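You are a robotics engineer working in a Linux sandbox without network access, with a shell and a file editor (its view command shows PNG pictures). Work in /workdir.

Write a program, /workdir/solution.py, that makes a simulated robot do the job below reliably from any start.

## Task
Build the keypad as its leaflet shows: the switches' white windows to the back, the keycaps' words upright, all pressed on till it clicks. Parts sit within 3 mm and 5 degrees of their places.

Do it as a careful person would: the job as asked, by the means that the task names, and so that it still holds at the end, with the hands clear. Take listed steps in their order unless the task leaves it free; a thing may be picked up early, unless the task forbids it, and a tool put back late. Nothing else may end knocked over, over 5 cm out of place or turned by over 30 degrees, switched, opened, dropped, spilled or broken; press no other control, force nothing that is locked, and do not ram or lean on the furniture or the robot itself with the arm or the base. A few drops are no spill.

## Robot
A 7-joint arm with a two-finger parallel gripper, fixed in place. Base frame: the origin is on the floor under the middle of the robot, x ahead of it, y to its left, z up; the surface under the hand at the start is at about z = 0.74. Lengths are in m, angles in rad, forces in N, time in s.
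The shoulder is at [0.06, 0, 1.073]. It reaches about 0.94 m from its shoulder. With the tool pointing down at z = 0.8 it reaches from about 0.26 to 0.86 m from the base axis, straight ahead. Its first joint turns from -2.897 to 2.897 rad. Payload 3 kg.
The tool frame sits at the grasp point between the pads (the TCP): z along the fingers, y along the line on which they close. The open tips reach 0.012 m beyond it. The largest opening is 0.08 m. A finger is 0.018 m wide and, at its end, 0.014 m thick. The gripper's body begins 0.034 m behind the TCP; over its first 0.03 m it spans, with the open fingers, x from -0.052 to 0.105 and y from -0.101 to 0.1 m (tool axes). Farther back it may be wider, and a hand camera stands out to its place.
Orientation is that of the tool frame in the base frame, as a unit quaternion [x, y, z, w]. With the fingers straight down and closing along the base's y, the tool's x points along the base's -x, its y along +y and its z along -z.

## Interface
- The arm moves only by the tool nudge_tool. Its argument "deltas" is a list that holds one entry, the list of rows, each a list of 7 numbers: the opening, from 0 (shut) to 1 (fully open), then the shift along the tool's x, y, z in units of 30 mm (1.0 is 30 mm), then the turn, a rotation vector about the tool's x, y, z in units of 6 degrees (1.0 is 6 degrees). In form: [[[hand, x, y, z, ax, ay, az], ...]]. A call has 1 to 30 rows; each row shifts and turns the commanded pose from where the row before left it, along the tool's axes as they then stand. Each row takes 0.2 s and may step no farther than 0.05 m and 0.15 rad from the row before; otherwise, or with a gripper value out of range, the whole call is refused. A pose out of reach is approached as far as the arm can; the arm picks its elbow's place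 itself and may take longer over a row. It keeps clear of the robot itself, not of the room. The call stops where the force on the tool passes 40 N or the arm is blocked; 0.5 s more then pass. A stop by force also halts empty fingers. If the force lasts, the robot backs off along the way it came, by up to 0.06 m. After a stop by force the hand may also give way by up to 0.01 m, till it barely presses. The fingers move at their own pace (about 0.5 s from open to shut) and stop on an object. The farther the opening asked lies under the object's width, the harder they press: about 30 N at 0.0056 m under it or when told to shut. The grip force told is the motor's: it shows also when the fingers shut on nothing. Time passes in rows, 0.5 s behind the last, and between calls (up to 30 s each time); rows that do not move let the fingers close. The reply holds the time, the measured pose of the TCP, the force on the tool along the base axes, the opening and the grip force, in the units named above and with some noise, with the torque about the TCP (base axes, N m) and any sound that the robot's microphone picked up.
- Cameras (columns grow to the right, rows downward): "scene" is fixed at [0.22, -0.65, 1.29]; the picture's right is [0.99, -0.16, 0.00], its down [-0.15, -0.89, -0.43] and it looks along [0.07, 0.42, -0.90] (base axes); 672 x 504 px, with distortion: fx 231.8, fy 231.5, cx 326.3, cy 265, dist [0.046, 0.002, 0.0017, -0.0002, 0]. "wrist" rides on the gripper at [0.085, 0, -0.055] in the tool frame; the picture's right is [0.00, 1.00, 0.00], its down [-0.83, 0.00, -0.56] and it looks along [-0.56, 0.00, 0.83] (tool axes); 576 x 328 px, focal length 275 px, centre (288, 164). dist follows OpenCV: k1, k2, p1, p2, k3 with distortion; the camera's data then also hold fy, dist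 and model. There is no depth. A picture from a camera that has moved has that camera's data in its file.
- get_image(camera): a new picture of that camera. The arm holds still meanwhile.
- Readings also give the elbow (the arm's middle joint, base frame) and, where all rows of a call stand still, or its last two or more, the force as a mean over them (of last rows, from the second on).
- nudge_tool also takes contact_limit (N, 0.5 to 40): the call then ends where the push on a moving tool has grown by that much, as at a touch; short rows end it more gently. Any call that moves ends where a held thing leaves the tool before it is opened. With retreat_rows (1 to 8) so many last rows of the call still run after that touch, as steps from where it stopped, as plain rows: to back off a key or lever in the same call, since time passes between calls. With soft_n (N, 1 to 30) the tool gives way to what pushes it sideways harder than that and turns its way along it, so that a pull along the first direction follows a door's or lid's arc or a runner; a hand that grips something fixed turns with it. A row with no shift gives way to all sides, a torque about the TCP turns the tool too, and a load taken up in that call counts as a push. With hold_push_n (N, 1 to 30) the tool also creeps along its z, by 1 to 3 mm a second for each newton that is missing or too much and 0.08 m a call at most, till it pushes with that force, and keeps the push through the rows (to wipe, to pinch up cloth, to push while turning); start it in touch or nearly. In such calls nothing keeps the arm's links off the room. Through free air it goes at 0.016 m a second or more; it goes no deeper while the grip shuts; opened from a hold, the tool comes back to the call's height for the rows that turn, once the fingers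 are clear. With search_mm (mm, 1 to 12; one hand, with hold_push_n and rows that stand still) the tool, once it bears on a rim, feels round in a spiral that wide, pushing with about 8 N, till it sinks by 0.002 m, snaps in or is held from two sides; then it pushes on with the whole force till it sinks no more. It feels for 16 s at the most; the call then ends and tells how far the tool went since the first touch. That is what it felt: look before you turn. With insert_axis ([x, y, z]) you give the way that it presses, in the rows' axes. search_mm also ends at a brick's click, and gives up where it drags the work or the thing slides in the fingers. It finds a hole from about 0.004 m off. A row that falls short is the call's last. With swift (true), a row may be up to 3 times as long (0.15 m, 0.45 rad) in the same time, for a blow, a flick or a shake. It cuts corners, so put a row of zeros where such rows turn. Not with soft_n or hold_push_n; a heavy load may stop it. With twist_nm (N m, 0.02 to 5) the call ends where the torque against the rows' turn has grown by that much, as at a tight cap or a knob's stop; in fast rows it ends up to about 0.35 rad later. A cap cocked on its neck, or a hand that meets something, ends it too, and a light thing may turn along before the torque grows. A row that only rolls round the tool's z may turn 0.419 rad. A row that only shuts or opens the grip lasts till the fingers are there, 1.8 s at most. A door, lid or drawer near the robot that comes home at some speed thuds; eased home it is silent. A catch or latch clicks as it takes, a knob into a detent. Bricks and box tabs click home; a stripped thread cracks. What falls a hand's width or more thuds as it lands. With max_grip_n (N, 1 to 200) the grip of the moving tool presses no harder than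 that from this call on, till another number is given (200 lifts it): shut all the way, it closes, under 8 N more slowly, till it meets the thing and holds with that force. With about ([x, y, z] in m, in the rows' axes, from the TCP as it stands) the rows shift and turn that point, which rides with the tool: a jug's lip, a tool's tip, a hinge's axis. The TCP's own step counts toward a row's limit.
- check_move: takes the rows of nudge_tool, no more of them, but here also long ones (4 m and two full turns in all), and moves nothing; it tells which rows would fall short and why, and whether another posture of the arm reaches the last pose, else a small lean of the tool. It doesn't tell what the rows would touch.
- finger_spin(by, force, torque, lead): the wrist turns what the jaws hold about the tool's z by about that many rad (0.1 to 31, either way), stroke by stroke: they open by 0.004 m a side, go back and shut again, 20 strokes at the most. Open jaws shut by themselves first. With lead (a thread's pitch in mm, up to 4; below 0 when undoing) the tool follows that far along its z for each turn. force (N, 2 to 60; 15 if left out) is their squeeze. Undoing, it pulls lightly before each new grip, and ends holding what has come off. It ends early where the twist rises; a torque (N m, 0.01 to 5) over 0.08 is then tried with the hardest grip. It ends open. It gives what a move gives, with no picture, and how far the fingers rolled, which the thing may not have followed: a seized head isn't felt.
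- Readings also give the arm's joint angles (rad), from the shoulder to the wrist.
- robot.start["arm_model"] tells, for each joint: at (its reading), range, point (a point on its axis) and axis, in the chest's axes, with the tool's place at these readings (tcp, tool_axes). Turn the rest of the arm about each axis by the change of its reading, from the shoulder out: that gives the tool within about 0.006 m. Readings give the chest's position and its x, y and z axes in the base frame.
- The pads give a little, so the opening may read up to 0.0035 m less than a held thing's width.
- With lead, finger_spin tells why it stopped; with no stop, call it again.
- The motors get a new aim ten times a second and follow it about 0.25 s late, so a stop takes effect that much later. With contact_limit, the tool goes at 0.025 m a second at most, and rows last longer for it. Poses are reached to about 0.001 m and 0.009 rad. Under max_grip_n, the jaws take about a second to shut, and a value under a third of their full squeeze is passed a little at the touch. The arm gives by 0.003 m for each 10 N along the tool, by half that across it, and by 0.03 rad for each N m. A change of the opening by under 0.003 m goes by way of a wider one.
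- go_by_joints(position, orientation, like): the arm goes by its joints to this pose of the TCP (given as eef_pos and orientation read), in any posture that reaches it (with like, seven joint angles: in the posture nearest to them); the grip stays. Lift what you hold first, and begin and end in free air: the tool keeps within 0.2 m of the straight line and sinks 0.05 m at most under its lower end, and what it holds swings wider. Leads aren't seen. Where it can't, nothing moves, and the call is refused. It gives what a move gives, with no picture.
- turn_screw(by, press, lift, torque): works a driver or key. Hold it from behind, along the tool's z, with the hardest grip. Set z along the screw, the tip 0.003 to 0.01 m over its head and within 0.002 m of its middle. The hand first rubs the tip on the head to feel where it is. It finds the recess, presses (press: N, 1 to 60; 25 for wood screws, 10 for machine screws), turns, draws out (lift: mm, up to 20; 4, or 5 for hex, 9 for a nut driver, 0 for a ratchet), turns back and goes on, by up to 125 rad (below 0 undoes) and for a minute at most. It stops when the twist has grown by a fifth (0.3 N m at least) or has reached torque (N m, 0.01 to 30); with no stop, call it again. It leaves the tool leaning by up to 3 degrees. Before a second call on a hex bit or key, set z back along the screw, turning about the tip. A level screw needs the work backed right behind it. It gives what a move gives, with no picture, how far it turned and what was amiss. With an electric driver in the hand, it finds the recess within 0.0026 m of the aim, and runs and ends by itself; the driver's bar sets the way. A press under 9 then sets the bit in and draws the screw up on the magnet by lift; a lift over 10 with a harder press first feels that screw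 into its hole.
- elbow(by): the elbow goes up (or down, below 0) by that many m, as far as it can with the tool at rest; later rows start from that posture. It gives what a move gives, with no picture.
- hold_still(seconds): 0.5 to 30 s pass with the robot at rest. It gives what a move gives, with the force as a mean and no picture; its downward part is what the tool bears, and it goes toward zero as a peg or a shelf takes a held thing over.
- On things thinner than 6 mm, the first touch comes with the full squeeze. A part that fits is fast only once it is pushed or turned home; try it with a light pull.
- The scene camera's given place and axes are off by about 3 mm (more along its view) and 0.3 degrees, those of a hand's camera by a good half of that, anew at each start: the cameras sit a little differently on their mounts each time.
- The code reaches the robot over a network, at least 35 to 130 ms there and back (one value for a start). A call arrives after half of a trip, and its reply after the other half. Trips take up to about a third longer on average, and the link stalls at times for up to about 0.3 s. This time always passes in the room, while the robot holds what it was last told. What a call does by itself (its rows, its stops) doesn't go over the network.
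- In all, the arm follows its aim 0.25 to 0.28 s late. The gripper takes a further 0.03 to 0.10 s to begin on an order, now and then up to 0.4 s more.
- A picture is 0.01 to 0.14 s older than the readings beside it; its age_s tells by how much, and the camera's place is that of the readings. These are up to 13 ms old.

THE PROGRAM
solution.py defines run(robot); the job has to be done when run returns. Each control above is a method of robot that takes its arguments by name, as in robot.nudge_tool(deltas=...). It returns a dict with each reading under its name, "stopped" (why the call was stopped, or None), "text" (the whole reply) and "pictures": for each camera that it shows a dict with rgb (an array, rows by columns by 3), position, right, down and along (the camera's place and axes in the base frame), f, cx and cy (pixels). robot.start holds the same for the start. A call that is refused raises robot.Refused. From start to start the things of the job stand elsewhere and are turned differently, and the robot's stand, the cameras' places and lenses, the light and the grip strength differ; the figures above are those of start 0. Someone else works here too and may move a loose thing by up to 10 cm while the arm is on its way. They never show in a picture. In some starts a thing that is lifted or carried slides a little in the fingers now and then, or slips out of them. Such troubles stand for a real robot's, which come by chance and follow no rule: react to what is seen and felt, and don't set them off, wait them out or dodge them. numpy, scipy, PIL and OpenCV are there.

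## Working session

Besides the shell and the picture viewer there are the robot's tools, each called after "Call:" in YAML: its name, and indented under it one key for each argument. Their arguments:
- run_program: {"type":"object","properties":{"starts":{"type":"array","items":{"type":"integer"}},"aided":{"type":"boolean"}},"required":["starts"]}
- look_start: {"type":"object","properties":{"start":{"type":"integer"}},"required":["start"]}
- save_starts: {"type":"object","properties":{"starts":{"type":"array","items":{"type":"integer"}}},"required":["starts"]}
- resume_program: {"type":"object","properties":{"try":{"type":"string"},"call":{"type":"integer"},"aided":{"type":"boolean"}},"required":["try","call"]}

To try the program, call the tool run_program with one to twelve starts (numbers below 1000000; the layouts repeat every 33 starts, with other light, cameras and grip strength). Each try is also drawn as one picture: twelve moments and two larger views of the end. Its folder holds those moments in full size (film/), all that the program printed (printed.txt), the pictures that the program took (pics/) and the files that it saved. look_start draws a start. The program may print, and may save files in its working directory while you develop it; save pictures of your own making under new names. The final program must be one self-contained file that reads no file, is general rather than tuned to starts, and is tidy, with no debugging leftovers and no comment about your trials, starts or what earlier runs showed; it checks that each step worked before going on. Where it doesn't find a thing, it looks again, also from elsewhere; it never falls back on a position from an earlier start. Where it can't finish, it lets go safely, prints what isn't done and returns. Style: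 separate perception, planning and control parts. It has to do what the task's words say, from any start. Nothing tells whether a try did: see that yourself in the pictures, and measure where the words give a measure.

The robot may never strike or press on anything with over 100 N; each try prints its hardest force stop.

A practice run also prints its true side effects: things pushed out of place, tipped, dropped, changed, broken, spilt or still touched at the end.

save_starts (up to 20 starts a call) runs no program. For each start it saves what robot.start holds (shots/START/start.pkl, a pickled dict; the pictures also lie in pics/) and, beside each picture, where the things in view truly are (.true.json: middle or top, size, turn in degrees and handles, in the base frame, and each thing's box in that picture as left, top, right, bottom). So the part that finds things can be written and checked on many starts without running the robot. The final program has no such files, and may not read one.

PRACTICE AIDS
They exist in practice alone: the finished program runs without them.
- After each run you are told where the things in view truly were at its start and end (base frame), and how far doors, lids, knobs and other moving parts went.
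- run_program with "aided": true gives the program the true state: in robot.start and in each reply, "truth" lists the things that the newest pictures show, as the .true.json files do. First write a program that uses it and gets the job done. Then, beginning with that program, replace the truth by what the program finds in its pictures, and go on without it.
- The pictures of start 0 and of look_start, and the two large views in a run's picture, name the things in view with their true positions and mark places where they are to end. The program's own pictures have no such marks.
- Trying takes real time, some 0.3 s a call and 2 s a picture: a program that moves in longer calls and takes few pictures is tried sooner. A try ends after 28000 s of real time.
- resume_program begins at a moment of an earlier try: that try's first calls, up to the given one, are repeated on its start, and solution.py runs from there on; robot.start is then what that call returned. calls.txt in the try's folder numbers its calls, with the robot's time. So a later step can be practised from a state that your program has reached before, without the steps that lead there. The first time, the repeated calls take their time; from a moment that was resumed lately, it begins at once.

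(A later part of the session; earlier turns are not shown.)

```bash
cd /workdir; cat src/32_parts.py src/40_kin.py
```

```text
def level_grid(frame, xs, ys, cell):
    """Points in rows and columns on the plane of a frame."""
    return apply(frame, np.stack(np.meshgrid(np.arange(*xs, cell), np.arange(*ys, cell), [0]), -1)[:, :, 0])


def from_above(views, grid, material):
    """For each view: how much a grid's points look like a material, and whether it shows them."""
    return np.array([(view.sample(view.project(grid), view.likeness(material)),
                      view.sample(view.project(grid), np.float32(view.clear))) for view in views]).swapaxes(0, 1)


def find_leaflet(views, frame):
    """The pose of the leaflet's foot: where, behind the keypad, the bench stops showing."""
    foot = np.ones((24, 240), np.float32)
    foot[8:, 15:-15], foot[14:, :15], foot[14:, -15:] = -1, 0, 0
    best = (-np.inf, None)
    for yaw in np.arange(-6, 6.1, 1.5) * DEG:
        trial = frame @ turned(Z * yaw)
        grid = level_grid(trial, (-0.36, 0.36), (0.13, 0.4), 2 * MM)
        bench, shown = from_above(views, grid, "bench")
        _, match, _, (column, row) = cv2.minMaxLoc(cv2.matchTemplate((bench * shown).max(0) - 0.25, foot, cv2.TM_CCORR))
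        best = max(best, (match, pose_of(grid[row + 8, column + 120], trial[:3, :3])), key=lambda pair: pair[0])
    return best[1]


def floor_heights(views, grid, without=()):
    """The heights of bench, trays, plate and other things on a grid; NaN where no view shows it.

    Shapes to do without are replaced by the floor around them.
    """
    levels = {"bench": 0, "cream": TRAY_HEIGHT, "steel": RAIL_HEIGHT + 5 * MM}
    cell = np.linalg.norm(grid[0, 1] - grid[0, 0])
    disc = lambda size: cv2.getStructuringElement(cv2.MORPH_ELLIPSE, (int(size / cell) | 1,) * 2)
    heights, shown, judged = np.full(grid.shape[:2], np.nan), False, False
    for material, level in reversed(levels.items()):
        seen = np.zeros(grid.shape[:2], np.uint8)
        for view in views:
            pixels = view.project(grid + level * Z)
            free = view.sample(pixels, np.float32(view.clear & ~view.covered(without, 3))) > 0.9
            seen |= free & (view.sample(pixels, view.likeness(material)) > 0.5)
            if not level:
                shown, judged = shown | (view.sample(pixels, np.float32(view.clear)) > 0.9), judged | free
        heights[cv2.morphologyEx(seen, cv2.MORPH_OPEN, disc(5 * MM)) > 0] = level
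    other = cv2.morphologyEx(np.uint8(judged & np.isnan(heights)), cv2.MORPH_OPEN, disc(7 * MM))
    if not np.isnan(heights).all():
        heights = heights[tuple(ndimage.distance_transform_edt(np.isnan(heights), return_distances=False, return_indices=True))]
    heights[cv2.dilate(other, disc(5 * MM)) > 0] = CLUTTER_HEIGHT
    return np.where(shown, heights + BENCH, np.nan)


def spots(kind, views, grid, rises, known=()):
    """Where on a grid, raised by one of some heights, the views show a blob like a part's: (strength, place)."""
    width = kind.radius / np.linalg.norm(grid[0, 1] - grid[0, 0])
    sums, counts = np.zeros((2, len(rises), *grid.shape[:2]))
    for view in views:
        shown = (view.clear & ~view.covered(known)).astype(np.float32)
        layer = np.maximum.reduce([view.likeness(kind.looks[material][0]) for material in kind.looks
                                   if kind.looks[material][0] in (*HUES, "black", "white", "steel")])
        layer = cv2.morphologyEx(layer, cv2.MORPH_OPEN, np.ones((4, 4))) * shown
        for index, rise in enumerate(rises):
            pixels = view.project(grid + rise * Z)
            weight = ramp(cv2.GaussianBlur(view.sample(pixels, shown), (0, 0), width / 2), 0.5, 0.9)
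            level = view.sample(pixels, layer)
            sums[index] += weight * (cv2.GaussianBlur(level, (0, 0), width / 2) - cv2.GaussianBlur(level, (0, 0), 1.5 * width))
            counts[index] += weight
    strength = sums / (counts + 0.3)
    best = strength.max(0)
    peaks = np.argwhere((best == ndimage.maximum_filter(best, int(3 * width))) & (best > 0.06))
    return sorted(((best[row, column], grid[row, column] + rises[strength[:, row, column].argmax()] * Z)
                   for row, column in peaks), key=lambda spot: -spot[0])


@cache
def skin(kind):
    """A part's surface by the likeness that it should show: the pieces' middles and weighted normals."""
    points, normals, materials = kind.shape.patches(1.25 * MM if kind.small else 4 * MM)
    return [(look, points[materials == material], weight * normals[materials == material])
            for material, (look, weight) in kind.looks.items()]


def overlap(kind, poses, views):
    """For each pose of a part: how much of its picture agrees with the views' colours, and how large that is."""
    total, whole = np.zeros(len(poses)), 0
    for view in views:
        relative = inverse(view.pose) @ poses
        eyes = -np.einsum("nji,nj->ni", relative[:, :3, :3], relative[:, :3, 3])
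        for look, points, normals in skin(kind):
            local = points @ relative[:, :3, :3].mT + relative[:, None, :3, 3]
            pixels = view.focal * local[..., :2] / local[..., 2:] + view.centre
            areas = np.maximum(eyes @ normals.T - (points * normals).sum(1), 0) / local[..., 2] ** 3
            total += (areas * view.sample(pixels, (2 * view.likeness(look) - 1) * view.clear)).sum(1)
            whole += areas.sum(1)
    return total, whole


def lowest(shape, poses):
    return (poses[..., 2, :3] @ shape.corners.T).min(-1) + poses[..., 2, 3]


def agreement(kind, poses, views):
    """The overlap, less what a pose loses by sinking into the bench."""
    total, whole = overlap(kind, poses, views)
    return total - whole * ramp(BENCH - lowest(kind.shape, poses), 0.5 * MM, 8 * MM)


@cache
def attitudes(kind):
    """Rotations that cover, in steps of some 15 degrees, the ways in which a part may lie."""
    step, steepest = (15 * DEG, np.pi) if kind.small else (10 * DEG, 25 * DEG)
    return np.array([turn(Z * yaw) @ turn(X * tilt) @ turn(Z * spin)
                     for tilt in np.arange(0, steepest + 1e-6, step)
                     for yaw in np.arange(0, 2 * np.pi, step) if tilt or not yaw
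                     for spin in np.arange(0, 2 * np.pi / kind.folds, step)])


def variants(kind, pose):
    """The poses that give a part the same outline."""
    folds = kind.folds if kind.folds <= 4 else 1
    return [pose @ turned(Z * 2 * np.pi * k / folds) for k in range(folds)]


def distinct(kind, poses, scores, count):
    """The best-scoring poses of those that differ clearly from each other."""
    chosen, scores = [], scores.copy()
    while len(chosen) < count and scores.max() > -np.inf:
        chosen.append(poses[scores.argmax()])
        alike = poses[:, :3, 2] @ chosen[-1][:3, 2] > np.cos(14 * DEG)
        spin = np.arctan2(*(poses[:, :3, 0] @ chosen[-1][:3, 1::-1]).T)
        scores[alike & (np.abs(wrapped(spin * kind.folds)) / kind.folds < 14 * DEG)] = -np.inf
    return np.array(chosen)


def climbed(kind, poses, views, freedom, rounds=10, tries=24):
    """Improves each pose's overlap by random steps that grow ever smaller."""
    random = np.random.default_rng(0)
    for size in np.geomspace(1, 0.2, rounds):
        steps = random.normal(size=(len(poses), tries, 6)) * size * freedom * np.repeat([kind.radius / 12, 6 * DEG], 3)
        steps[:, 0] = 0
        moves = np.tile(np.eye(4), (len(poses), tries, 1, 1))
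        moves[..., :3, :3] = Rotation.from_rotvec(steps[..., 3:].reshape(-1, 3)).as_matrix().reshape(-1, tries, 3, 3)
        moves[..., :3, 3] = steps[..., :3]
        trials = poses[:, None] @ moves
        scores = agreement(kind, trials.reshape(-1, 4, 4), views).reshape(-1, tries)
        poses = trials[np.arange(len(poses)), scores.argmax(1)]
    return poses, scores.max(1)


def merit(kind, fit, views):
    """How well a fitted pose explains the views by edges, colours and lettering, and how likely it is."""
    total, whole = overlap(kind, fit.pose[None], views)
    return (fit.score + 0.7 * total[0] / whole[0] + (0.4 * word_match(kind.word, fit.pose, views)[0] if kind.word else 0)
            - ramp(BENCH - lowest(kind.shape, fit.pose), 0.8 * MM, 8 * MM) - 0.06 * ramp(tilt_of(fit.pose), 0, 6 * DEG))


def locate(kind, views, place, hiding=()):
    """The pose of a part that lies about a place, and its edge score."""
    tumbled = np.array([pose for axes in attitudes(kind) for pose in variants(kind, pose_of(place, axes))[:1 if kind.word else 4]])
    tumbled[:, 2, 3] += np.maximum(BENCH - lowest(kind.shape, tumbled), 0)
    level = tumbled[tumbled[:, 2, 2] > 0.999]
    level[:, 2, 3] -= lowest(kind.shape, level)
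    offsets = np.linspace(-0.6, 0.6, 7) * kind.radius
    groups = [(tumbled, RIGID, 22, 5)] + [
        (np.array([shifted(pose, (x, y, BENCH + floor)) for pose in level for x in offsets for y in offsets]), ON_LEVEL, 2, 1)
        for floor in (0, TRAY_HEIGHT, RAIL_HEIGHT)]
    fits = []
    for poses, freedom, many, few in groups:
        poses = distinct(kind, poses, agreement(kind, poses, views), many)
        for pose in distinct(kind, *climbed(kind, poses, views, freedom), few):
            for variant in variants(kind, pose):
                loose = LEVEL if kind.small and freedom is ON_LEVEL else RIGID
                fit = fit_shape(kind.shape, variant, views, (4, 3, 2, 1.5), loose, hiding=hiding)
                if kind.small and loose is RIGID and tilt_of(fit.pose) < 8 * DEG:
                    fit = fit_shape(kind.shape, levelled(fit.pose), views, (2, 1.5), LEVEL, hiding=hiding)
                fits.append(fit)
    return max(fits, key=lambda fit: merit(kind, fit, views))


LETTER_WIDTHS = {"I": 0.28, "J": 0.56, "L": 0.61, "T": 0.61, "E": 0.67, "P": 0.67, "S": 0.67, "Y": 0.67, "O": 0.78, "W": 0.94}
WORD_CELL = 0.125 * MM


@cache
def lettering(word):
    """A word as it stands on its keycap, seen from above."""
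    widths = [LETTER_WIDTHS.get(letter, 0.72) for letter in word]
    size, letters = WORD_LENGTH / WORD_CELL / (sum(widths) - 0.08), []
    for letter, width in zip(word, widths):
        ink = cv2.putText(np.zeros((160, 160), np.uint8), letter, (20, 130), cv2.FONT_HERSHEY_SIMPLEX, 4, 255, 18)
        left, top, across, down = cv2.boundingRect(ink)
        ink = cv2.resize(ink[top:top + down, left:left + across], (int(100 * width) - 10, 70), interpolation=cv2.INTER_AREA)
        letters.append(np.pad(ink, ((15, 15), (5, 5))))
    line = cv2.resize(np.pad(np.hstack(letters), ((0, 0), (10, 10))), None, fx=size / 100, fy=size / 100, interpolation=cv2.INTER_AREA)
    return line.astype(np.float32) * (-1 if word in DARK_WORDS else 1)


def word_match(word, pose, views):
    """How well a keycap's top shows its word upright, and by how much better than upside down."""
    ink = lettering(word)
    half = (np.array(ink.shape[::-1]) + 8) / 2 * WORD_CELL
    top = level_grid(shifted(pose, CAP_TOP * pose[:3, 2]), (-half[0], half[0]), (-half[1], half[1]), WORD_CELL)[::-1]
    matches, weights = [(0, 0)], [1e-3]
    for view in views:
        pixels, towards = view.project(top), view.pose[:3, 3] - pose[:3, 3]
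        if unit(towards) @ pose[:3, 2] > 0.3 and view.sample(pixels, np.float32(view.clear)).min() > 0.5:
            scale = np.linalg.norm([pixels[0, 8] - pixels[0, 0], pixels[8, 0] - pixels[0, 0]], axis=1) / 8
            blurred = cv2.GaussianBlur(ink, (0, 0), sigmaX=0.75 / scale[0], sigmaY=0.75 / scale[1])
            seen = view.sample(pixels).mean(2)
            matches.append([cv2.matchTemplate(image, blurred, cv2.TM_CCOEFF_NORMED).max() for image in (seen, seen[::-1, ::-1].copy())])
            weights.append(scale.prod() ** 2 * 1e4)
    upright, upside_down = np.average(matches, 0, weights)
    return upright, upright - upside_down


def conviction(kind, fit, views):
    """Above 1 where the views leave no doubt of a part and of the way it is turned; below 0 where it is something else."""
    total, whole = overlap(kind, fit.pose[None], views)
    signs = [(fit.score - 0.25) / 0.2, (total[0] / whole[0] + 0.1) / 0.3]
    if tilt_of(fit.pose) < 10 * DEG:
        own, *others = (merit(kind, Fit(pose, fit_shape(kind.shape, pose, views, (1.5,), FIXED).score), views)
                        for pose in variants(kind, fit.pose))
        signs.append(0.3 + (own - max(others, default=0)) / 0.05)
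        if kind.word:
            signs.append((word_match(kind.word, fit.pose, views)[0] - 0.35) / 0.25)
    return min(signs)


def rise_of(step, keypad, count, views):
    """How far above its seat the views show a step's part on the keypad, so many steps on; infinite if it is not there."""
    seat = keypad @ step.seat
    others = [(other.kind.shape, keypad @ other.seat) for other in STEPS[:count] if other is not step and other.kind.small
              and np.linalg.norm((other.seat - step.seat)[:3, 3]) < 0.04 and other.seat[2, 3] >= step.seat[2, 3]]
    fit = fit_shape(step.kind.shape, seat, views, (6, 4, 3, 2, 1.5), np.array([2e-4, 2e-4, 1, 0.02, 0.02, 0.02]), hiding=others)
    total, whole = overlap(step.kind, fit.pose[None], views)
    return fit.pose[2, 3] - seat[2, 3] if fit.score > 0.28 and total[0] / whole[0] > 0.2 else np.inf

# ======================================================================================
# Planning
# ======================================================================================

def tool_down(facing):
    """The axes of a tool that points down while its camera looks towards a heading."""
    return turn(Z * facing) @ np.diag([-1.0, 1.0, -1.0])


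class Kinematics:
    """The arm's joints for given poses of the tool, and paths that suit them."""

    MARGIN = 0.1
    STRAIGHTEST_ELBOW = 0.66
    UPRIGHT = np.array([0, 0, 1, 0, 0.5, 0, 0])     # how much each joint is to stay near zero

    def __init__(self, start):
        model = start["arm_model"]
        chest = pose_of(start["chest position"], np.array(start["chest axes"]).T)
        self.rest = np.array(model["at"])
        self.points = apply(chest, model["point"])
        self.axes = unit(np.array(model["axis"]) @ chest[:3, :3].T)
        self.tool = chest @ pose_of(model["tcp"], np.array(model["tool_axes"]).T)
        self.shoulder = self.points[0] * (1, 1, 0)
        self.low, self.high = (np.array(model["range"]) + (self.MARGIN, -self.MARGIN)).T
        self.low[3] = self.STRAIGHTEST_ELBOW
        self.middle_roll = (self.low[6] + self.high[6]) / 2

    def forward(self, joints):
        """For rows of joint angles: the tool's poses, and a point on and the direction of each axis."""
        carried, points, axes = np.eye(4)[None], [], []
        for angles, point, axis in zip((joints - self.rest).T, self.points, self.axes):
            link = np.tile(np.eye(4), (len(joints), 1, 1))
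            link[:, :3, :3] = Rotation.from_rotvec(np.outer(angles, axis)).as_matrix()
            link[:, :3, 3] = point - link[:, :3, :3] @ point
            carried = carried @ link
            points.append(carried[:, :3, :3] @ point + carried[:, :3, 3])
            axes.append(carried[:, :3, :3] @ axis)
        return carried @ self.tool, np.stack(points, 1), np.stack(axes, 1)

    def within_reach(self, poses):
        """A quick test of whether the stretched arm gets its wrist to where each pose needs it."""
        shoulder, elbow, wrist = self.points[[1, 3, 5]]
        offset = apply(inverse(self.tool), wrist)
        local = np.einsum("nji,nj->ni", poses[:, :3, :3], shoulder - poses[:, :3, 3])
        needed = np.hypot(np.hypot(*local[:, :2].T) - np.hypot(*offset[:2]), local[:, 2] - offset[2])
        return needed < np.linalg.norm(elbow - shoulder) + np.linalg.norm(wrist - elbow)

    def solve(self, poses):
        """The joint angles for each pose, elbow up, and whether the arm gets there with room to spare."""
        poses = np.reshape(poses, (-1, 4, 4))
        joints = np.tile([0, 0.5, 0, 1.9, 0, 0.8, 0.0], (len(poses), 1))
        joints[:, 0] = heading((poses[:, :3, 3] - 0.2 * poses[:, :3, 2] - self.shoulder).T)
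        change = self.forward(joints)[0][:, :3, :3].mT @ poses[:, :3, :3]
        joints[:, 6] = np.arctan2(change[:, 1, 0] - change[:, 0, 1], change[:, 0, 0] + change[:, 1, 1])
        for pull in np.r_[np.full(8, 0.01), np.zeros(6)]:
            reached, points, axes = self.forward(joints)
            error = np.c_[poses[:, :3, 3] - reached[:, :3, 3],
                          Rotation.from_matrix(poses[:, :3, :3] @ reached[:, :3, :3].mT).as_rotvec() * 0.3]
            slopes = np.concatenate([np.cross(axes, reached[:, None, :3, 3] - points), axes * 0.3], 2)
            weights = pull * self.UPRIGHT ** 2
            step = np.linalg.solve(slopes @ slopes.mT + np.diag(weights + 1e-4),
                                   slopes @ error[..., None] - (weights * joints)[..., None])[..., 0]
            joints += step / np.maximum(1, np.abs(step).max(1, keepdims=True) / 0.5)
            joints[:, 3] = np.maximum(joints[:, 3], self.low[3] - 0.1)
        joints[:, 6] = wrapped(joints[:, 6] - self.middle_roll) + self.middle_roll
        fits = ((joints > self.low) & (joints < self.high)).all(1)
        fits &= np.abs(self.twists(poses) + self.middle_roll) < self.high[6] - self.middle_roll
        return joints, fits & (np.abs(error).max(1) < 0.5 * MM)

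    def twists(self, poses):
        """How far the camera, were the tool set plumb, would face away from straight outward."""
        across, along = poses[..., :3, 0], poses[..., :3, 2]
        plumb = across + across[..., 2:] / (1 - along[..., 2:]) * (along - Z)
        return wrapped(heading(-plumb.T) - heading((poses[..., :3, 3] - self.shoulder).T) + self.middle_roll) - self.middle_roll

    def polar(self, pose):
        """A pose as bearing, distance, height, twist and lean, all as the shoulder sees them."""
        place = pose[:3, 3] - self.shoulder
        lean = turn_between(-Z, turn(-Z * heading(place)) @ pose[:3, 2])
        return np.r_[heading(place), np.hypot(*place[:2]), place[2], self.twists(pose), lean[:2]]

    def from_polar(self, bearing, distance, height, twist, *lean):
        around = turn(Z * bearing)
        return pose_of(self.shoulder + around @ (distance, 0, height), around @ turn([*lean, 0]) @ tool_down(twist))

    def sweep(self, start, end):
        """Poses that lead round the shoulder, with the wrist rolling the way that its joint allows."""
        first, last = self.polar(start), self.polar(end)
        change = np.abs(last - first)
        count = int(max(np.linalg.norm(change[:3] * (0.8, 1, 1)) / 0.038, (change[0] + np.linalg.norm(change[3:])) / 0.125))
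        return [self.from_polar(*values) for values in np.linspace(first, last, count + 2)]
```

```bash
cd /workdir; cat src/41_plan.py src/42_place.py src/50_arm.py
```

```text
class Relief:
    """The height of whatever stands on the bench, on a grid round the keypad's first place."""

    CELL, HALF = 1 * MM, 750

    def __init__(self, frame, height):
        self.frame, self.heights = frame, np.full((2 * self.HALF,) * 2, height, np.float32)

    def cells(self, points):
        local = apply(inverse(self.frame), points)[..., :2]
        return np.clip(np.rint(local / self.CELL).astype(int) + self.HALF, 0, 2 * self.HALF - 1)

    def window(self, points, margin):
        """The slices of the grid that hold some points, and the places of their cells."""
        cells, margin = self.cells(points).reshape(-1, 2), int(margin / self.CELL)
        slices = tuple(map(slice, np.maximum(cells.min(0) - margin, 0), np.minimum(cells.max(0) + margin + 1, 2 * self.HALF)))
        return slices, apply(self.frame, np.stack([*((np.mgrid[slices] - self.HALF) * self.CELL), 0 * self.heights[slices]], -1))

    def under(self, points):
        return self.heights[tuple(np.moveaxis(self.cells(points), -1, 0))]

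    def copy(self, least=0.0):
        return Relief(self.frame, np.maximum(self.heights, least))

    def add(self, shape, pose, margin=1 * MM):
        """Raises the relief to a shape at its pose, grown by a margin."""
        slices, places = self.window(apply(pose, shape.corners), margin)
        above = places.reshape(-1, 3) + Z
        tops = above[:, 2] - np.concatenate([shape.cast(eyes, -pose[2:3, :3])[0] for eyes in
                                             np.array_split(apply(inverse(pose), above), 1 + len(above) // 4000)])
        tops = ndimage.maximum_filter(tops.reshape(places.shape[:2]), 2 * int(margin / self.CELL) + 1)
        self.heights[slices] = np.maximum(self.heights[slices], tops)
        return self

    def gaps(self, poses, points):
        """For each pose of the tool: how far the lowest of its points stays above the relief."""
        poses = np.reshape(poses, (-1, 4, 4))
        points = points @ poses[:, :3, :3].mT + poses[:, None, :3, 3]
        return (points[..., 2] - self.under(points)).min(1)


def viewpoint(target, facing, slant, height, pitch=0.0):
    """The tool's pose from which the camera, at a height over a target, sees it at a slant from the plumb."""
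    axes = tool_down(facing) @ turn(Y * pitch)
    eye = target + turn(Z * facing) @ (-height * np.tan(slant), 0, height)
    return pose_of(eye - axes @ GIVEN_MOUNT[:3, 3], axes)


def plan_view(kinematics, relief, place, small, facings):
    """A pose for a close look at a place, from another side than those already used; None if there is none."""
    outward, poses, costs = heading(place - kinematics.shoulder), [], []
    heights, best_slant = ((0.122, 0.15, 0.19), 32 if facings else 16) if small else ((0.2, 0.25), 28)
    for twist, slant, height, pitch in itertools.product(range(-105, 196, 15), (16, 28, 36, 44, 52), heights, (0, -12, -24)):
        if slant + pitch < 45:
            poses.append(viewpoint(place, outward + twist * DEG, slant * DEG, height, pitch * DEG))
            apart = min((abs(wrapped(outward + twist * DEG - facing)) for facing in facings), default=np.pi) / DEG
            costs.append(abs(slant - best_slant) / 10 - pitch / 12 + height / 0.03 + abs(twist) / 90 + max(80 - apart, 0) / 15)
    poses = np.array(poses)[np.argsort(costs)]
    poses = poses[relief.gaps(poses, hand_points(FULL_OPENING)) > 3 * MM]
    for first in range(0, len(poses), 200):
        reached = kinematics.solve(poses[first:first + 200])[1]
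        if reached.any():
            return poses[first + reached.argmax()]
    return None


def plan_route(kinematics, relief, start, end, points):
    """Poses that lead up from one pose, along clear of the relief and down to another; None if there are none."""
    tops = [shifted(pose, Z * np.clip(2 * MM - gap, 0, 0.07)) for pose, gap in zip((start, end), relief.gaps([start, end], points))]
    least = min(2 * MM, *relief.gaps(tops, points)) - 1 * MM
    for farthest, rise in ((1, 0), (1, 0.015), (1, 0.04), (0.72, 0.015), (0.66, 0.04), (0.58, 0.08), (0.5, 0.14)):
        vias = [kinematics.from_polar(bearing, min(distance, farthest), height + rise, *rest)
                for bearing, distance, height, *rest in map(kinematics.polar, tops)]
        stops = [tops[0], *vias, tops[1]] if rise else tops
        poses = np.array([pose for pair in itertools.pairwise(stops) for pose in kinematics.sweep(*pair)[1:]])
        if relief.gaps(poses, points).min() >= least and kinematics.solve(poses)[1][:-1].all():
            return [tops[0], *poses, end]
    return None


def plan_straightening(kinematics, relief, pose, joints):
    """A pose to which the arm can swing by its joints, clear of the relief, to get its elbow upright; None if there is none."""
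    bearing, distance, height, *rest = kinematics.polar(pose)
    for farthest, rise in ((1, 0.03), (0.65, 0.08), (0.5, 0.15)):
        target = kinematics.from_polar(bearing, min(distance, farthest), min(height + rise, 1.05), *rest)
        upright, fits = kinematics.solve(target)
        if fits[0] and relief.gaps(kinematics.forward(np.linspace(joints, upright[0], 20))[0], hand_points(FULL_OPENING)).min() > 0:
            return target
    return None


DRAG = 18 * MM


@dataclass
class Grasp:
    hold: Hold
    grip: np.ndarray                  # the tool in the hold's frame, once the pads have squared the part up
    tool: np.ndarray                  # the tool in the room, as the fingers close
    opening: float
    mounts: bool                      # whether the part can go straight to its seat


def both_ways(*values):
    return np.array([0, *(sign * value for value in values for sign in (1, -1))], float)


def best_rest(kind, hold, grip):
    """The turn about the closing line at which a part is best set down with the hand clear of the bench, and its cost."""
    corners, hand = apply(inverse(hold.frame), kind.shape.corners), apply(grip, REST_POINTS)
    for tilt, cost in kind.rests.items():
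        for angle in (tilt * DEG, -tilt * DEG):
            up = np.array([-np.sin(angle), 0, np.cos(angle)])
            if (hand @ up).min() > (corners @ up).min() + 0.5 * MM:
                return angle, cost
    return None, np.inf


def grips(kind, hold, pose):
    """The ways to lay the pads on a hold whose frame is at a pose: (cost, grip, whether it mounts the part)."""
    aside = np.arange(-12, 13, 3) * MM if hold.length < 0.02 else np.arange(-60, 61, 15) * MM
    for flip, pitch in itertools.product((0, np.pi), np.arange(-180, 180, 6) * DEG):
        axes = tool_down(flip) @ turn(Y * pitch)
        if (pose[:3, :3] @ axes)[2, 2] > -np.cos(52 * DEG):
            continue
        if pitch == 0 and (abs(pose[2, 1]) < np.sin(5 * DEG) or not kind.small):
            for offset, (rank, tips) in itertools.product(hold.places, enumerate(hold.tips)):
                yield abs(offset) / 0.012 + rank - 10, pose_of((offset, 0, tips + TIP), axes), True
        across, along = hold.face @ axes[:, 0], hold.face @ axes[:, 2]
        for offset, depth in itertools.product(aside, np.array([0, 1.5, 3, 4.5, 6, 8]) * MM):
            under = hold.face[(np.abs(across - offset) < PAD_WIDTH / 2 - 0.5 * MM) & (along < depth - 0.5 * MM)]
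            grip = pose_of(hold.middle + axes @ (offset, 0, depth - TIP), axes)
            if len(under) >= 8 and grip[2, 3] + TIP * axes[2, 2] - abs(axes[2, 0]) * PAD_WIDTH / 2 > hold.deepest:
                lopsided = abs(under[:, 0].mean()) / (0.2 * hold.length) + np.linalg.norm(hold.frame[:3, 3]) / 0.04
                yield (2 * max(1 - len(under) / 36, 0) + lopsided + 0.5 * abs(offset) / aside.max()
                       + best_rest(kind, hold, grip)[1]), grip, False


def grasp_options(kind, hold, pose):
    """Grasps by a hold, also such that meet the part askew or off its middle and right it as they shut: (cost, grasp)."""
    frame = pose @ hold.frame
    ways = [way for way in grips(kind, hold, frame) if way[0] < np.inf]
    wide, boxy = hold.width > 0.03, kind.small and kind.folds == 4
    rolls = both_ways(2, 4, 5.5) if wide else both_ways(6, 12, 18) if kind.small else both_ways(6)
    skews, slides = both_ways(10, 20) if boxy else both_ways(), both_ways(4, 8.5) if wide else both_ways()
    for roll, skew, slide in itertools.product(rolls * DEG, skews * DEG, slides * MM):
        lean = frame @ turned(X * roll + Z * skew, hold.middle) @ pose_of(Y * slide)
        deeper = pose_of(Z * (hold.width / 2 + abs(slide)) * abs(np.sin(roll)))
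        spread = hold.width + hold.length * abs(np.sin(skew)) + 2 * abs(slide)
        awkward = abs(roll) / (5 * DEG) + abs(skew) / (8 * DEG) + abs(slide) / (4 * MM)
        for cost, grip, mounts in ways if abs(lean[2, 1]) < np.sin(24 * DEG) else ():
            if not (mounts and (roll or skew)):
                tool = lean @ grip @ deeper
                cost += awkward + np.arccos(min(-tool[2, 2], 1)) / (40 * DEG)
                for margin, penalty in ((7 * MM, 0), (4 * MM, 1)):
                    if spread + margin <= FULL_OPENING:
                        yield cost + penalty, Grasp(hold, grip @ deeper, tool, spread + margin, mounts)


def plan_grasp(kinematics, relief, kind, pose, seat, failed=()):
    """The best grasp that the arm reaches with the hand clear of the relief, if possible unlike failed ones; None if there is none."""
    options = sorted((option for hold in kind.holds for option in grasp_options(kind, hold, pose)), key=lambda option: option[0])
    best = (np.inf, None)
    for first in range(0, len(options), 1000):
        if options[first][0] > best[0]:
            break
        costs, grasps = map(np.array, zip(*options[first:first + 1000]))
        tools, openings = np.array([grasp.tool for grasp in grasps]), np.array([grasp.opening for grasp in grasps])
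        costs[~kinematics.within_reach(tools)] = np.inf
        for tool in failed:
            costs += 8 * ((np.linalg.norm(tools[:, :3, 3] - tool[:3, 3], axis=1) < 6 * MM) & (np.abs(tools[:, :3, 1] @ tool[:3, 1]) > 0.97))
        for opening in np.unique(openings):
            alike = np.flatnonzero((openings == opening) & (costs < best[0]))
            if len(alike):
                gaps = relief.gaps(tools[alike], hand_points(opening, grasps[alike[0]].hold.width))
                costs[alike] += np.where(gaps < 0.5 * MM, np.inf, 2 * ramp(gaps, 2 * MM, 0.5 * MM))
        for index in np.array_split(np.argsort(costs), 10):
            index = index[costs[index] < best[0]]
            if len(index):
                seated = [seat @ grasp.grip if grasp.mounts else grasp.tool for grasp in grasps[index]]
                index = index[kinematics.solve(tools[index])[1] & kinematics.solve(seated)[1]]
            if len(index):
                best = (costs[index[0]], grasps[index[0]])
    return best[1]


def plan_drag(kinematics, relief, kind, pose):
    """The poses between which the shut fingertips, bearing on a part's top, draw it nearer; None if there are none."""
    outward = heading(pose[:3, 3] - kinematics.shoulder)
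    top = apply(pose, kind.crown * Z) if tilt_of(pose) < 20 * DEG else np.r_[pose[:2, 3], apply(pose, kind.shape.corners)[:, 2].max()]
    ends = np.array([(x, y, TIP) for x in np.array([-0.5, 0.5]) * PAD_WIDTH for y in (-FINGER_THICKNESS, FINGER_THICKNESS)])
    for lean, twist in itertools.product(np.arange(5, 46, 5) * DEG, np.array([0, 90, -90, 180]) * DEG):
        axes = turn(Z * outward) @ turn(-Y * lean) @ tool_down(twist)
        edge = ends[np.argsort(ends @ axes[2])[:2]].mean(0)
        start = pose_of(top - axes @ edge, axes)
        end = shifted(start, turn(Z * outward) @ X * -DRAG)
        poses = [shifted(start, 10 * MM * Z), start, end]
        if kinematics.solve(poses)[1].all() and relief.gaps(poses, hand_points(0)).min() > -2 * MM:
            return start, end
    return None


def plan_set_down(kinematics, relief, kind, hold, grip):
    """The tool's pose for setting a held part down on free bench, turned as on the keypad; None if there is none."""
    rest = turned(Y * (best_rest(kind, hold, grip)[0] or 0))
    rest[2, 3] -= lowest(kind.shape, rest @ inverse(hold.frame))
    slices, places = relief.window(apply(relief.frame, [(-0.45, -0.3, 0), (0.3, 0.15, 0)]), 0)
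    room = ndimage.distance_transform_edt(np.pad(relief.heights[slices] < BENCH + 2 * MM, 1))[1:-1, 1:-1] * relief.CELL
    places, room = places[::15, ::15].reshape(-1, 3), room[::15, ::15].ravel()
    needed = (0.03 if kind.small else 0.085) + np.linalg.norm(hold.frame[:3, 3])
    costs = (np.abs(np.linalg.norm((places - kinematics.shoulder)[:, :2], axis=1) - 0.52) / 0.05
             + np.linalg.norm(places - relief.frame[:3, 3], axis=1) / 0.15 + 8 * ramp(room, needed + 0.025, needed / 2))
    yaws = heading(relief.frame[:3, 0]) + heading(hold.frame[:3, 0]) + np.array(sorted(range(-180, 180, 15), key=abs)) * DEG
    corners = apply(inverse(hold.frame @ grip), kind.shape.corners)
    for place in places[np.argsort(costs)[:150:3]]:
        tools = np.array([pose_of(place, turn(Z * yaw)) @ rest @ grip for yaw in yaws])
        good = (kinematics.solve(tools)[1] & (relief.gaps(tools, corners) > -1 * MM)
                & (relief.gaps(tools, hand_points(hold.width + 6 * MM, hold.width)) > 0))
        if good.any():
            return tools[good.argmax()]
    return None


class Workplace:
    """What is known of the bench: the keypad and its progress, the floor round it and what stands tall."""

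    TRAVEL_LEVEL = BENCH + 55 * MM

    def __init__(self, keypad):
        self.keypad, self.done = keypad, 0
        self.frame = pose_of((*keypad[:2, 3], BENCH), keypad[:3, :3])
        self.floor = Relief(self.frame, BENCH + CLUTTER_HEIGHT)
        self.tall = Relief(self.frame, BENCH)
        self.leaflet = None

    @property
    def fixtures(self):
        return [(keypad_shape(self.done), self.keypad)] + [(LEAFLET, self.leaflet)] * (self.leaflet is not None)

    def seat(self, step):
        return self.keypad @ step.seat

    def note_floor(self, views, points, margin, without=()):
        slices, places = self.floor.window(points, margin)
        heights = floor_heights(views, places, [*without, self.fixtures[0]])
        self.floor.heights[slices] = np.where(np.isnan(heights), self.floor.heights[slices], heights)

    def note_tall(self, leaflet):
        """Keeps the hand off the leaflet, off whatever stands in line with it, and off walls beside the bench."""
        self.leaflet = leaflet
        slices, places = self.floor.window(apply(self.frame, [(-1, -1, 0), (1, 1, 0)]), 0)
        covered = self.floor.heights > BENCH + 1 * MM
        wide = cv2.morphologyEx(np.uint8(covered), cv2.MORPH_OPEN, np.ones((70, 70))) > 0
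        behind = apply(inverse(leaflet), places)[..., 1]
        self.tall.heights[wide] = BENCH + np.maximum(behind[wide] * LEAFLET_SLOPE, 0)
        shown = np.flatnonzero((self.floor.heights < BENCH + 1 * MM).sum(1) > 30)
        self.tall.heights[:shown[0]] = self.tall.heights[shown[-1]:] = BENCH + 1
        self.tall.add(LEAFLET, leaflet, 3 * MM)

    def obstacles(self):
        return self.floor.copy(self.tall.heights).add(*self.fixtures[0])

    def airspace(self):
        return self.tall.copy(self.TRAVEL_LEVEL)


# ======================================================================================
# Control
# ======================================================================================

class Mishap(Exception):
    """Something did not go as planned; the step may be tried again."""


STILL = np.zeros(6)


class Arm:
    """Moves the tool and keeps the newest readings."""

    ROW_SHIFT, ROW_TURN, ROWS = 0.03, 6 * DEG, 30

    def __init__(self, robot):
        self.robot = robot
        self.kinematics = Kinematics(robot.start)
        self.camera = Camera()
        self.hand = 1.0
        self.sounds = ""
        self.take(robot.start)
        self.aim = self.pose              # the commanded pose, round which friction scatters the true one

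    def take(self, reply):
        self.pose = pose_of(reply["eef_pos"], Rotation.from_quat(reply["orientation"]).as_matrix())
        self.joints, self.width = np.array(reply["joint angles"]), reply["width"]
        self.force = np.array(reply.get("mean force", reply["force"]))
        self.sounds += str(reply.get("heard", ""))
        return reply

    @property
    def clicked(self):
        """Whether something has snapped home since the sounds were cleared, and not come off again."""
        return self.sounds.rfind("snap") > self.sounds.rfind("pop")

    def steps(self, steps, **options):
        """Makes steps in the tool's own axes; returns whether none was stopped."""
        for first in range(0, len(steps), self.ROWS):
            chunk = np.array(steps[first:first + self.ROWS])
            rows = np.c_[np.full(len(chunk), self.hand), chunk[:, :3] / self.ROW_SHIFT, chunk[:, 3:] / self.ROW_TURN]
            stopped = self.take(self.robot.nudge_tool(deltas=[rows.tolist()], **options))["stopped"]
            self.aim = self.pose if stopped or "hold_push_n" in options else reduce(stepped, chunk, self.aim)
            if stopped:
                return False
            if np.linalg.norm(self.force) < 1.5:
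                lag = step_between(self.aim, self.pose)
                self.aim = stepped(self.aim, lag * (0.2 + 0.8 * ramp(np.linalg.norm(lag[:3]), 1.3 * MM, 2.5 * MM)))
        return True

    def through(self, poses, stride=0.04, swing=0.13, rest=0, **options):
        """Goes in straight lines through poses, then stands still for some rows."""
        steps, last = [], self.aim
        for pose in poses:
            whole = step_between(last, pose)
            count = int(max(np.linalg.norm(whole[:3]) / stride, np.linalg.norm(whole[3:]) / swing)) + 1
            path = [stepped(last, whole * k / count) for k in range(count + 1)]
            steps += [step_between(*pair) for pair in itertools.pairwise(path)]
            last = pose
        return self.steps(steps + [STILL] * rest, **options)

    def settle(self, pose, within=0.4 * MM, tries=5):
        """Corrects the last fraction of a millimetre."""
        for _ in range(tries):
            error = step_between(self.pose, pose)
            if np.abs(error[:3]).max() < within and np.abs(error[3:]).max() < within / 0.06:
                break
            self.through([pose], rest=1)

    def travel(self, relief, target, load=np.zeros((0, 3))):
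        """Goes to a pose by a route that keeps the hand and its load clear of the relief."""
        points = np.vstack([hand_points(max(self.width, self.hand * FULL_OPENING)), load])
        route = plan_route(self.kinematics, relief, self.pose, target, points)
        if route is None:
            raise Mishap("there is no free way for the arm")
        if not self.through(route, rest=2):
            raise Mishap("the arm was stopped on its way")
        self.settle(target, 3 * MM, 2)
        if np.linalg.norm(self.pose[:3, 3] - target[:3, 3]) > 6 * MM:
            raise Mishap("the arm fell short")

    def straighten(self, relief):
        """Swings the elbow back upright where it has drifted aside and there is room to do so."""
        pose = plan_straightening(self.kinematics, relief, self.pose, self.joints) if abs(self.joints[2]) > 0.55 else None
        if pose is not None:
            self.take(self.robot.go_by_joints(position=pose[:3, 3].tolist(), like=self.kinematics.solve(pose)[0][0].tolist(),
                                              orientation=Rotation.from_matrix(pose[:3, :3]).as_quat().tolist()))
            self.aim = self.pose

    def feel_to(self, pose, limit):
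        """Goes slowly towards a pose; returns whether it got there without meeting anything."""
        while True:
            left = np.linalg.norm(self.pose[:3, 3] - pose[:3, 3])
            if self.through([pose], 2.5 * MM, contact_limit=limit):
                return True
            if np.linalg.norm(self.pose[:3, 3] - pose[:3, 3]) > left - 1 * MM or np.linalg.norm(self.force) > limit:
                return False

    def move_by(self, offset, stride=0.01, **options):
        return self.through([shifted(self.aim, offset)], stride, **options)

    def open_to(self, opening):
        """Sets the opening that the fingers take on with the next move."""
        self.hand = float(np.clip(opening / FULL_OPENING, 0, 1))

    def set_opening(self, opening, **options):
        self.open_to(opening)
        self.steps([STILL], **options)

    def picture(self):
        return View(self.robot.get_image(camera="wrist")["pictures"]["wrist"], self.width, self.camera)
```

```bash
cd /workdir; cat src/55_scout.py src/60_job.py
```

```text
@dataclass
class Sighting:
    kind: Kind
    fit: Fit
    views: list


class Scout:
    """Takes the camera round to find the keypad and the parts."""

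    SURVEY = [(0.17, -0.26, 15), (-0.04, -0.26, 15), (-0.24, -0.24, 15), (-0.24, -0.02, 0), (-0.04, -0.02, 0), (0.17, -0.02, 0)]
    AROUND_KEYPAD = [(90, 10, 0.17, 25), (0, 34, 0.15, 0), (90, 40, 0.13, 0), (180, 34, 0.15, 0), (180, 10, 0.17, 25)]
    AT_KEYPAD = [(90, 22, 0.135, 0), (90, 8, 0.15, 20), (90, 38, 0.125, 0)]

    def __init__(self, arm):
        self.arm, self.kinematics = arm, arm.kinematics
        self.place = None
        self.overview, self.leads = [], {}

    def look_from(self, pose):
        self.arm.straighten(self.place.airspace())
        self.arm.open_to(FULL_OPENING)
        self.arm.travel(self.place.airspace(), pose)
        return self.arm.picture()

    def look_at(self, target, facing, slant, height, pitch=0.0):
        """A view of a target from as near to a facing (against the keypad's x) as the arm manages; all angles in degrees."""
        facings = heading(self.place.keypad[:3, 0]) + (facing + np.array([0, 15, -15, 30, -30, 50, -50, 75, -75])) * DEG
        poses = np.array([viewpoint(target, facing, slant * DEG, height, pitch * DEG) for facing in facings])
        good = self.kinematics.solve(poses)[1] & (self.place.airspace().gaps(poses, hand_points(FULL_OPENING)) > 0)
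        return [self.look_from(poses[good.argmax()])] if good.any() else []

    def seek_keypad(self, shape):
        """Sweeps the bench from high above till the keypad shows."""
        bearing, best = self.kinematics.polar(self.arm.pose)[0], Fit(np.eye(4))
        for distance, height in ((0.42, 1.02), (0.34, 1.02), (0.52, 1.06)):
            for trial in sorted(np.arange(-60, 61, 30) * DEG, key=lambda trial: abs(trial - 0.6 * bearing)):
                self.arm.through(self.kinematics.sweep(self.arm.pose, self.kinematics.from_polar(trial, distance, height, 0, 0, 0)), rest=3)
                fit = find_base(self.arm.picture(), shape)
                if fit.score > best.score and np.hypot(*fit.pose[:2, 3]) < 0.85:
                    best = fit
                if best.score > 0.62:
                    return best.pose
            if best.score > 0.5:
                return best.pose
        raise Mishap("the keypad's base is not to be seen")

    def get_bearings(self):
        """Finds the base, calibrates the camera on it and surveys the bench."""
        self.place = Workplace(self.seek_keypad(BASE))
        views = [view for spec in self.AROUND_KEYPAD for view in self.look_at(self.place.keypad[:3, 3], *spec)]
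        self.arm.camera.mount = GIVEN_MOUNT
        fit = fit_shape(BASE, self.place.keypad, views, (6, 4, 3, 2, 1.5, 1.5), ON_LEVEL, np.repeat([2 * MM, 3e-3], 3))
        if fit.score < 0.55:
            self.arm.camera.mount = GIVEN_MOUNT
            raise Mishap("the base does not show where it was seen")
        self.place = Workplace(fit.pose)
        self.survey()

    def survey(self):
        place, first = self.place, self.place.leaflet is None
        self.overview = [view for x, y, pitch in self.SURVEY for view in self.look_at(apply(place.frame, (x, y, 0)), 90, 0, 0.29, pitch)]
        self.leads = {}
        if not first and not self.follow_keypad(self.look_at(place.keypad[:3, 3], *self.AT_KEYPAD[0]), place.done):
            self.regain_keypad()
        if first:
            self.arm.camera.grey = np.median([np.median(view.rgb[60:200], (0, 1)) for view in self.overview[:3]], 0) / BENCH_TINT
        place.note_floor(self.overview, apply(place.frame, [(-0.7, -0.36, 0), (0.6, 0.5, 0)]), 0)
        if first:
            place.note_tall(find_leaflet(self.overview[3:], place.frame))

    def follow_keypad(self, views, count, least_change=0.0, hiding=()):
        """Brings the pose of the keypad, so many steps on, up to date; returns whether the views show it."""
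        place = self.place
        fit = fit_shape(keypad_shape(count), place.keypad, views, (6, 4, 3, 2, 1.5), ON_LEVEL, hiding=hiding)
        if fit.score > 0.4 and np.linalg.norm(step_between(place.keypad, fit.pose)[[0, 1, 5]] * (1, 1, 0.07)) > least_change:
            place.keypad = fit.pose
        return fit.score > 0.4

    def regain_keypad(self):
        """Finds the keypad again after it has been moved."""
        place, shape = self.place, keypad_shape(self.place.done)
        fits = [fit for fit in (find_base(view, shape) for view in self.overview) if np.linalg.norm(fit.pose[:3, 3] - place.frame[:3, 3]) < 0.25]
        best = max(fits, key=lambda fit: fit.score, default=Fit(place.keypad))
        place.keypad = best.pose if best.score > 0.4 else self.seek_keypad(shape)
        self.follow_keypad(self.look_at(place.keypad[:3, 3], *self.AT_KEYPAD[0]), place.done)

    def inspect(self, steps, count):
        """Looks at the keypad, so many steps on, from more sides while in doubt; returns how far some steps' parts are from home."""
        views, rises = [], np.full(len(steps), np.inf)
        for spec in self.AT_KEYPAD:
            views += self.look_at(self.place.keypad[:3, 3], *spec)
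            if self.follow_keypad(views, count):
                rises = np.abs([rise_of(step, self.place.keypad, count, views) for step in steps])
                if (rises < SEAT_PLAY).all():
                    break
        return rises

    def leads_for(self, kind):
        """The places, likeliest first, at which the last survey showed something like a part of this kind."""
        if kind not in self.leads:
            grid = level_grid(self.place.frame, (-0.56, 0.4), (-0.34, 0.4), kind.radius / 5)
            found = spots(kind, self.overview, grid, np.array([6, 11, 16]) * MM, self.place.fixtures)
            aside = lambda spot: ramp(apply(inverse(self.place.frame), spot)[0], 0.27, 0.31)
            ranked = sorted(((strength - 0.2 * aside(spot), spot) for strength, spot in found), key=lambda pair: -pair[0])
            self.leads[kind] = [spot for strength, spot in ranked[:sum(step.kind is kind for step in STEPS) + 3] if strength > 0.1]
        return self.leads[kind]

    def examine(self, kind, lead):
        """Looks closely at a place from several sides; a sighting if such a part lies there."""
        views, facings, known = [], [], self.place.fixtures
        reach = 3.5 * kind.radius if kind.small else 2.6 * kind.radius
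        for _ in range(4):
            pose = plan_view(self.kinematics, self.place.airspace(), lead, kind.small, facings)
            if pose is None:
                return None
            views.append(self.look_from(pose))
            facings.append(heading(-pose[:3, 0]))
            grid = level_grid(pose_of((*lead[:2], BENCH)), (-reach, reach), (-reach, reach), kind.radius / 10)
            rises = np.arange(4, 24, 2) * MM if len(views) > 1 else [lead[2] - BENCH]
            near = [(strength - 0.1 * np.hypot(*(spot - lead)[:2]) / kind.radius, spot) for strength, spot in spots(kind, views, grid, rises, known)]
            if not near:
                return None
            lead = max(near, key=lambda pair: pair[0])[1]
            if len(views) > 1:
                fit = locate(kind, views, lead, known[:1])
                belief = conviction(kind, fit, views)
                if belief > 1 or belief > 0.6 and len(views) == 4:
                    self.place.note_floor(views, fit.pose[:3, 3], kind.radius + 0.06, [(kind.shape, fit.pose)])
                    return Sighting(kind, fit, views)
                if belief < 0:
                    return None
        return None

    def find(self, kind):
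        """Follows the leads, and surveys again when they run out."""
        for again in range(2):
            leads = self.leads_for(kind)
            while leads:
                sighting = self.examine(kind, leads.pop(0))
                if sighting:
                    return sighting
            self.survey()
        raise Mishap(f"no {kind.name} is to be seen")

    def expect(self, kind, place):
        self.leads_for(kind).insert(0, place)


@dataclass
class Held:
    kind: Kind
    hold: Hold
    grip: np.ndarray                  # the tool in the hold's frame

    @property
    def part(self):
        """The part's pose in the tool's frame."""
        return inverse(self.hold.frame @ self.grip)

    @property
    def corners(self):
        return apply(self.part, self.kind.shape.corners)


class Fitter:
    """Picks parts up, sets them down and presses them home."""

    PUSH, ROOM = 6.0, 6 * MM

    def __init__(self, arm, scout):
        self.arm, self.scout, self.kinematics = arm, scout, arm.kinematics
        self.held = None
        self.failed_grasps = []

    @property
    def place(self):
        return self.scout.place

    def carry(self, target):
        self.arm.travel(self.place.airspace(), target, self.held.corners)
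        self.check_grip()

    def check_grip(self):
        hold = self.held.hold
        if not (-3.2 if hold.length < 4 * MM else -2) * MM < self.arm.width - hold.width < 0.8 * MM:
            raise Mishap(f"the fingers do not hold the {self.held.kind.name} as they should")

    def pick(self, sighting, grasp):
        arm, kind, pose = self.arm, sighting.kind, sighting.fit.pose
        up = unit(Z - grasp.tool[:3, 1] * grasp.tool[2, 1])
        self.scout.expect(kind, pose[:3, 3])
        arm.open_to(grasp.opening)
        arm.travel(self.place.airspace(), shifted(grasp.tool, 28 * MM * up))
        view = arm.picture()
        again = fit_shape(kind.shape, pose, [view], (3, 2, 1.5), np.repeat([0.5 * MM, 0.02], 3))
        if again.score < 0.3 or np.linalg.norm(again.pose[:3, 3] - pose[:3, 3]) > 1.5 * MM:
            raise Mishap(f"the {kind.name} is no longer as it was seen")
        freedom = LEVEL if tilt_of(pose) < 0.01 * DEG else RIGID
        pose, seen = fit_shape(kind.shape, pose, [*sighting.views, view], (2, 1.5), freedom).pose, pose
        tool = pose @ inverse(seen) @ grasp.tool
        self.failed_grasps.append(tool)
        arm.through([shifted(tool, 20 * MM * up)], rest=1)
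        if not arm.feel_to(tool, 3) and np.linalg.norm(arm.pose[:3, 3] - tool[:3, 3]) > 1 * MM:
            raise Mishap(f"the fingers met something beside the {kind.name}")
        arm.settle(tool, 0.5 * MM, 3)
        arm.set_opening(0, max_grip_n=20 if kind.small else 30)
        off = (inverse(pose @ grasp.hold.frame) @ arm.pose)[:3, 3] - (inverse(pose @ grasp.hold.frame) @ tool)[:3, 3]
        self.held = Held(kind, grasp.hold, shifted(grasp.grip, off * (1, 0, 1)))
        self.check_grip()
        arm.move_by(25 * MM * up, 6 * MM)
        self.check_grip()
        self.scout.leads_for(kind).pop(0)
        self.failed_grasps.clear()

    def let_go(self):
        self.arm.set_opening(self.arm.width + self.ROOM)
        self.held = None
        self.arm.move_by(25 * MM * Z, 6 * MM)

    def set_down(self):
        arm, held = self.arm, self.held
        tool = plan_set_down(self.kinematics, self.place.obstacles(), held.kind, held.hold, held.grip)
        if tool is None:
            raise Mishap(f"there is no free place for the {held.kind.name}")
        arm.travel(self.place.airspace(), shifted(tool, 12 * MM * Z), held.corners)
        arm.feel_to(shifted(tool, -3 * MM * Z), 2)
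        self.scout.expect(held.kind, (arm.pose @ held.part)[:3, 3])
        self.let_go()

    def drag_nearer(self, sighting):
        arm, kind, pose = self.arm, sighting.kind, sighting.fit.pose
        way = plan_drag(self.kinematics, self.place.obstacles(), kind, pose)
        if way is None:
            raise Mishap(f"the fingers cannot get at the {kind.name}")
        start, end = way
        arm.open_to(0)
        arm.travel(self.place.airspace(), shifted(start, 10 * MM * Z))
        arm.feel_to(shifted(start, -3 * MM * Z), 2)
        arm.move_by(end[:3, 3] - start[:3, 3], 2 * MM, hold_push_n=3)
        arm.move_by(25 * MM * Z, 6 * MM)
        self.scout.expect(kind, pose[:3, 3] + end[:3, 3] - start[:3, 3])

    def regard_held(self, view):
        """Brings the grip up to date; returns whether the part still sits fit for mounting."""
        held = self.held
        freedom = np.array([1, 1e-3, 1e-5, 1e-3, 1e-3, 1e-3] if held.kind.small else [1, 3e-4, 1, 0.01, 1, 2e-3])
        frame = view.tool @ inverse(held.grip)
        fit = fit_shape(held.kind.shape, frame, [view], (4, 3, 2, 1.5), freedom)
        if held.kind.small:
            return fit.score > 0.25 and abs(step_between(frame, fit.pose)[0]) < 3 * MM
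        held.grip = inverse(fit.pose) @ view.tool
        return fit.score > 0.4

    def insert(self, step):
        """Takes the held part to its seat and puts it in; returns False if it has to be taken anew."""
        arm, place, held, kind = self.arm, self.place, self.held, step.kind
        seated = place.seat(step) @ held.grip
        aside = -45 * MM * seated[:3, 0] + 40 * MM * Z if kind.small else -0.125 * place.keypad[:3, 1] + 0.11 * Z
        self.carry(shifted(seated, aside))
        view = arm.picture()
        if not self.scout.follow_keypad([view], place.done, 0 if kind.small else 2.5 * MM, [(kind.shape, view.tool @ held.part)]):
            raise Mishap("the keypad is no longer where it was")
        if not self.regard_held(view):
            return False
        seated = place.seat(step) @ held.grip
        self.carry(shifted(seated, (kind.entry + 6 * MM) * Z))
        arm.through([shifted(seated, (kind.entry + 1.5 * MM) * Z)], 2 * MM, rest=2)
        arm.settle(shifted(seated, (kind.entry + 1.5 * MM) * Z), 0.6 * MM, 3)
        arm.steps([STILL] * 3)
        arm.sounds, unloaded = "", arm.force
        entered = lambda: arm.clicked or arm.pose[2, 3] - seated[2, 3] < max(kind.entry - 2.2 * MM, 1 * MM)
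        self.creep(seated, unloaded, 3.0, entered)
        if not entered():
            arm.steps([STILL] * 3, hold_push_n=self.PUSH, search_mm=3)
        if not entered():
            arm.move_by(20 * MM * Z)
            return False
        self.creep(seated, unloaded, self.PUSH, lambda: arm.clicked)
        self.let_go()
        return True

    def creep(self, seated, unloaded, push, done):
        """Lowers the held part in small steps, giving way to side forces, till it bears with a push or is done."""
        arm = self.arm
        for _ in range(25):
            left, force = arm.pose[2, 3] - seated[2, 3], arm.force - unloaded
            if done() or force[2] > push or left < -2.5 * MM:
                return
            sideways = force * (1, 1, 0) * 0.15 * MM * ramp(np.hypot(*force[:2]), 0.7, 1.5)
            down = np.clip((push + 1 - force[2]) * 0.25 * MM, 0.4 * MM, 1.5 * MM if left > 3 * MM else 0.8 * MM)
            arm.move_by(sideways - down * Z, rest=2)

    def press(self, step):
        """Presses on a part in its seat with the shut fingertips."""
        arm, seat = self.arm, self.place.seat(step)
        tools = np.array([seat @ pose_of(step.kind.crown + TIP * Z, tool_down(facing)) for facing in (0, np.pi)])
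        tool = tools[self.kinematics.solve(tools)[1].argmax()]
        arm.open_to(0)
        arm.travel(self.place.airspace(), shifted(tool, 12 * MM * Z))
        arm.feel_to(shifted(tool, -3 * MM * Z), 2)
        arm.steps([STILL] * 8, hold_push_n=1.5 * self.PUSH)
        arm.move_by(25 * MM * Z, 6 * MM)

    def secure(self, step):
        """Makes sure that the part just put in is home, and presses it if it has not clicked or stands proud."""
        count = self.place.done + 1
        rise = self.scout.inspect([step], count)[0]
        if rise < 6 * MM and (rise > SEAT_PLAY or not self.arm.clicked and step.kind is not BOARD_KIND):
            self.press(step)
            rise = self.scout.inspect([step], count)[0]
        if rise > (3 * MM if self.arm.clicked else SEAT_PLAY):
            self.scout.expect(step.kind, self.place.seat(step)[:3, 3])
            raise Mishap(f"the {step.kind.name} does not show in its seat")

    def mount(self, step):
        """Finds a part, takes it anew till it is held the right way, and puts it in its seat."""
        for _ in range(7):
            sighting = self.scout.find(step.kind)
            grasp = plan_grasp(self.kinematics, self.place.obstacles(), step.kind, sighting.fit.pose,
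                               self.place.seat(step), self.failed_grasps)
            if grasp is None:
                self.drag_nearer(sighting)
                continue
            self.pick(sighting, grasp)
            if grasp.mounts and self.insert(step):
                return self.secure(step)
            self.set_down()
        raise Mishap(f"the {step.kind.name} does not come to lie right")

    def empty_hand(self):
        """Gets the hand empty and clear after a mishap."""
        arm = self.arm
        arm.steps([STILL] * 4)
        if self.held and arm.width > 3 * MM and arm.pose[2, 3] > BENCH + 0.04:
            try:
                return self.set_down()
            except Mishap:
                if arm.width > 3 * MM:
                    arm.feel_to(shifted(arm.pose, (BENCH - arm.pose[2, 3]) * Z), 2)
        if self.held:
            self.scout.expect(self.held.kind, np.r_[arm.pose[:2, 3], BENCH + 8 * MM])
            self.let_go()
        else:
            arm.move_by(25 * MM * Z, 6 * MM)


# ======================================================================================
# The job
# ======================================================================================

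def attempt(action, fitter, tries=5):
    """Does something, with a fresh look round after each mishap; returns whether it came off."""
    for again in range(tries):
        try:
            if again and fitter.place:
                fitter.scout.survey()
            action()
            return True
        except Mishap as mishap:
            print(f"Trouble: {mishap}.")
            fitter.empty_hand()
    return False


def run(robot):
    arm = Arm(robot)
    scout = Scout(arm)
    fitter = Fitter(arm, scout)
    left = list(STEPS)
    if attempt(scout.get_bearings, fitter):
        while left and attempt(lambda: fitter.mount(left[0]), fitter):
            scout.place.done += 1
            if not left.pop(0).kind.small:
                attempt(scout.survey, fitter)
    if not left:
        topmost = [step for step in STEPS if step.kind.word or step.kind is KNOB_KIND]
        left = [step for step, rise in zip(topmost, scout.inspect(topmost, len(STEPS))) if rise > 3 * MM]
    arm.move_by(0.06 * Z, 0.03)
    print("Not done: " + ", ".join(step.name for step in left) if left else "The keypad is built.")
```

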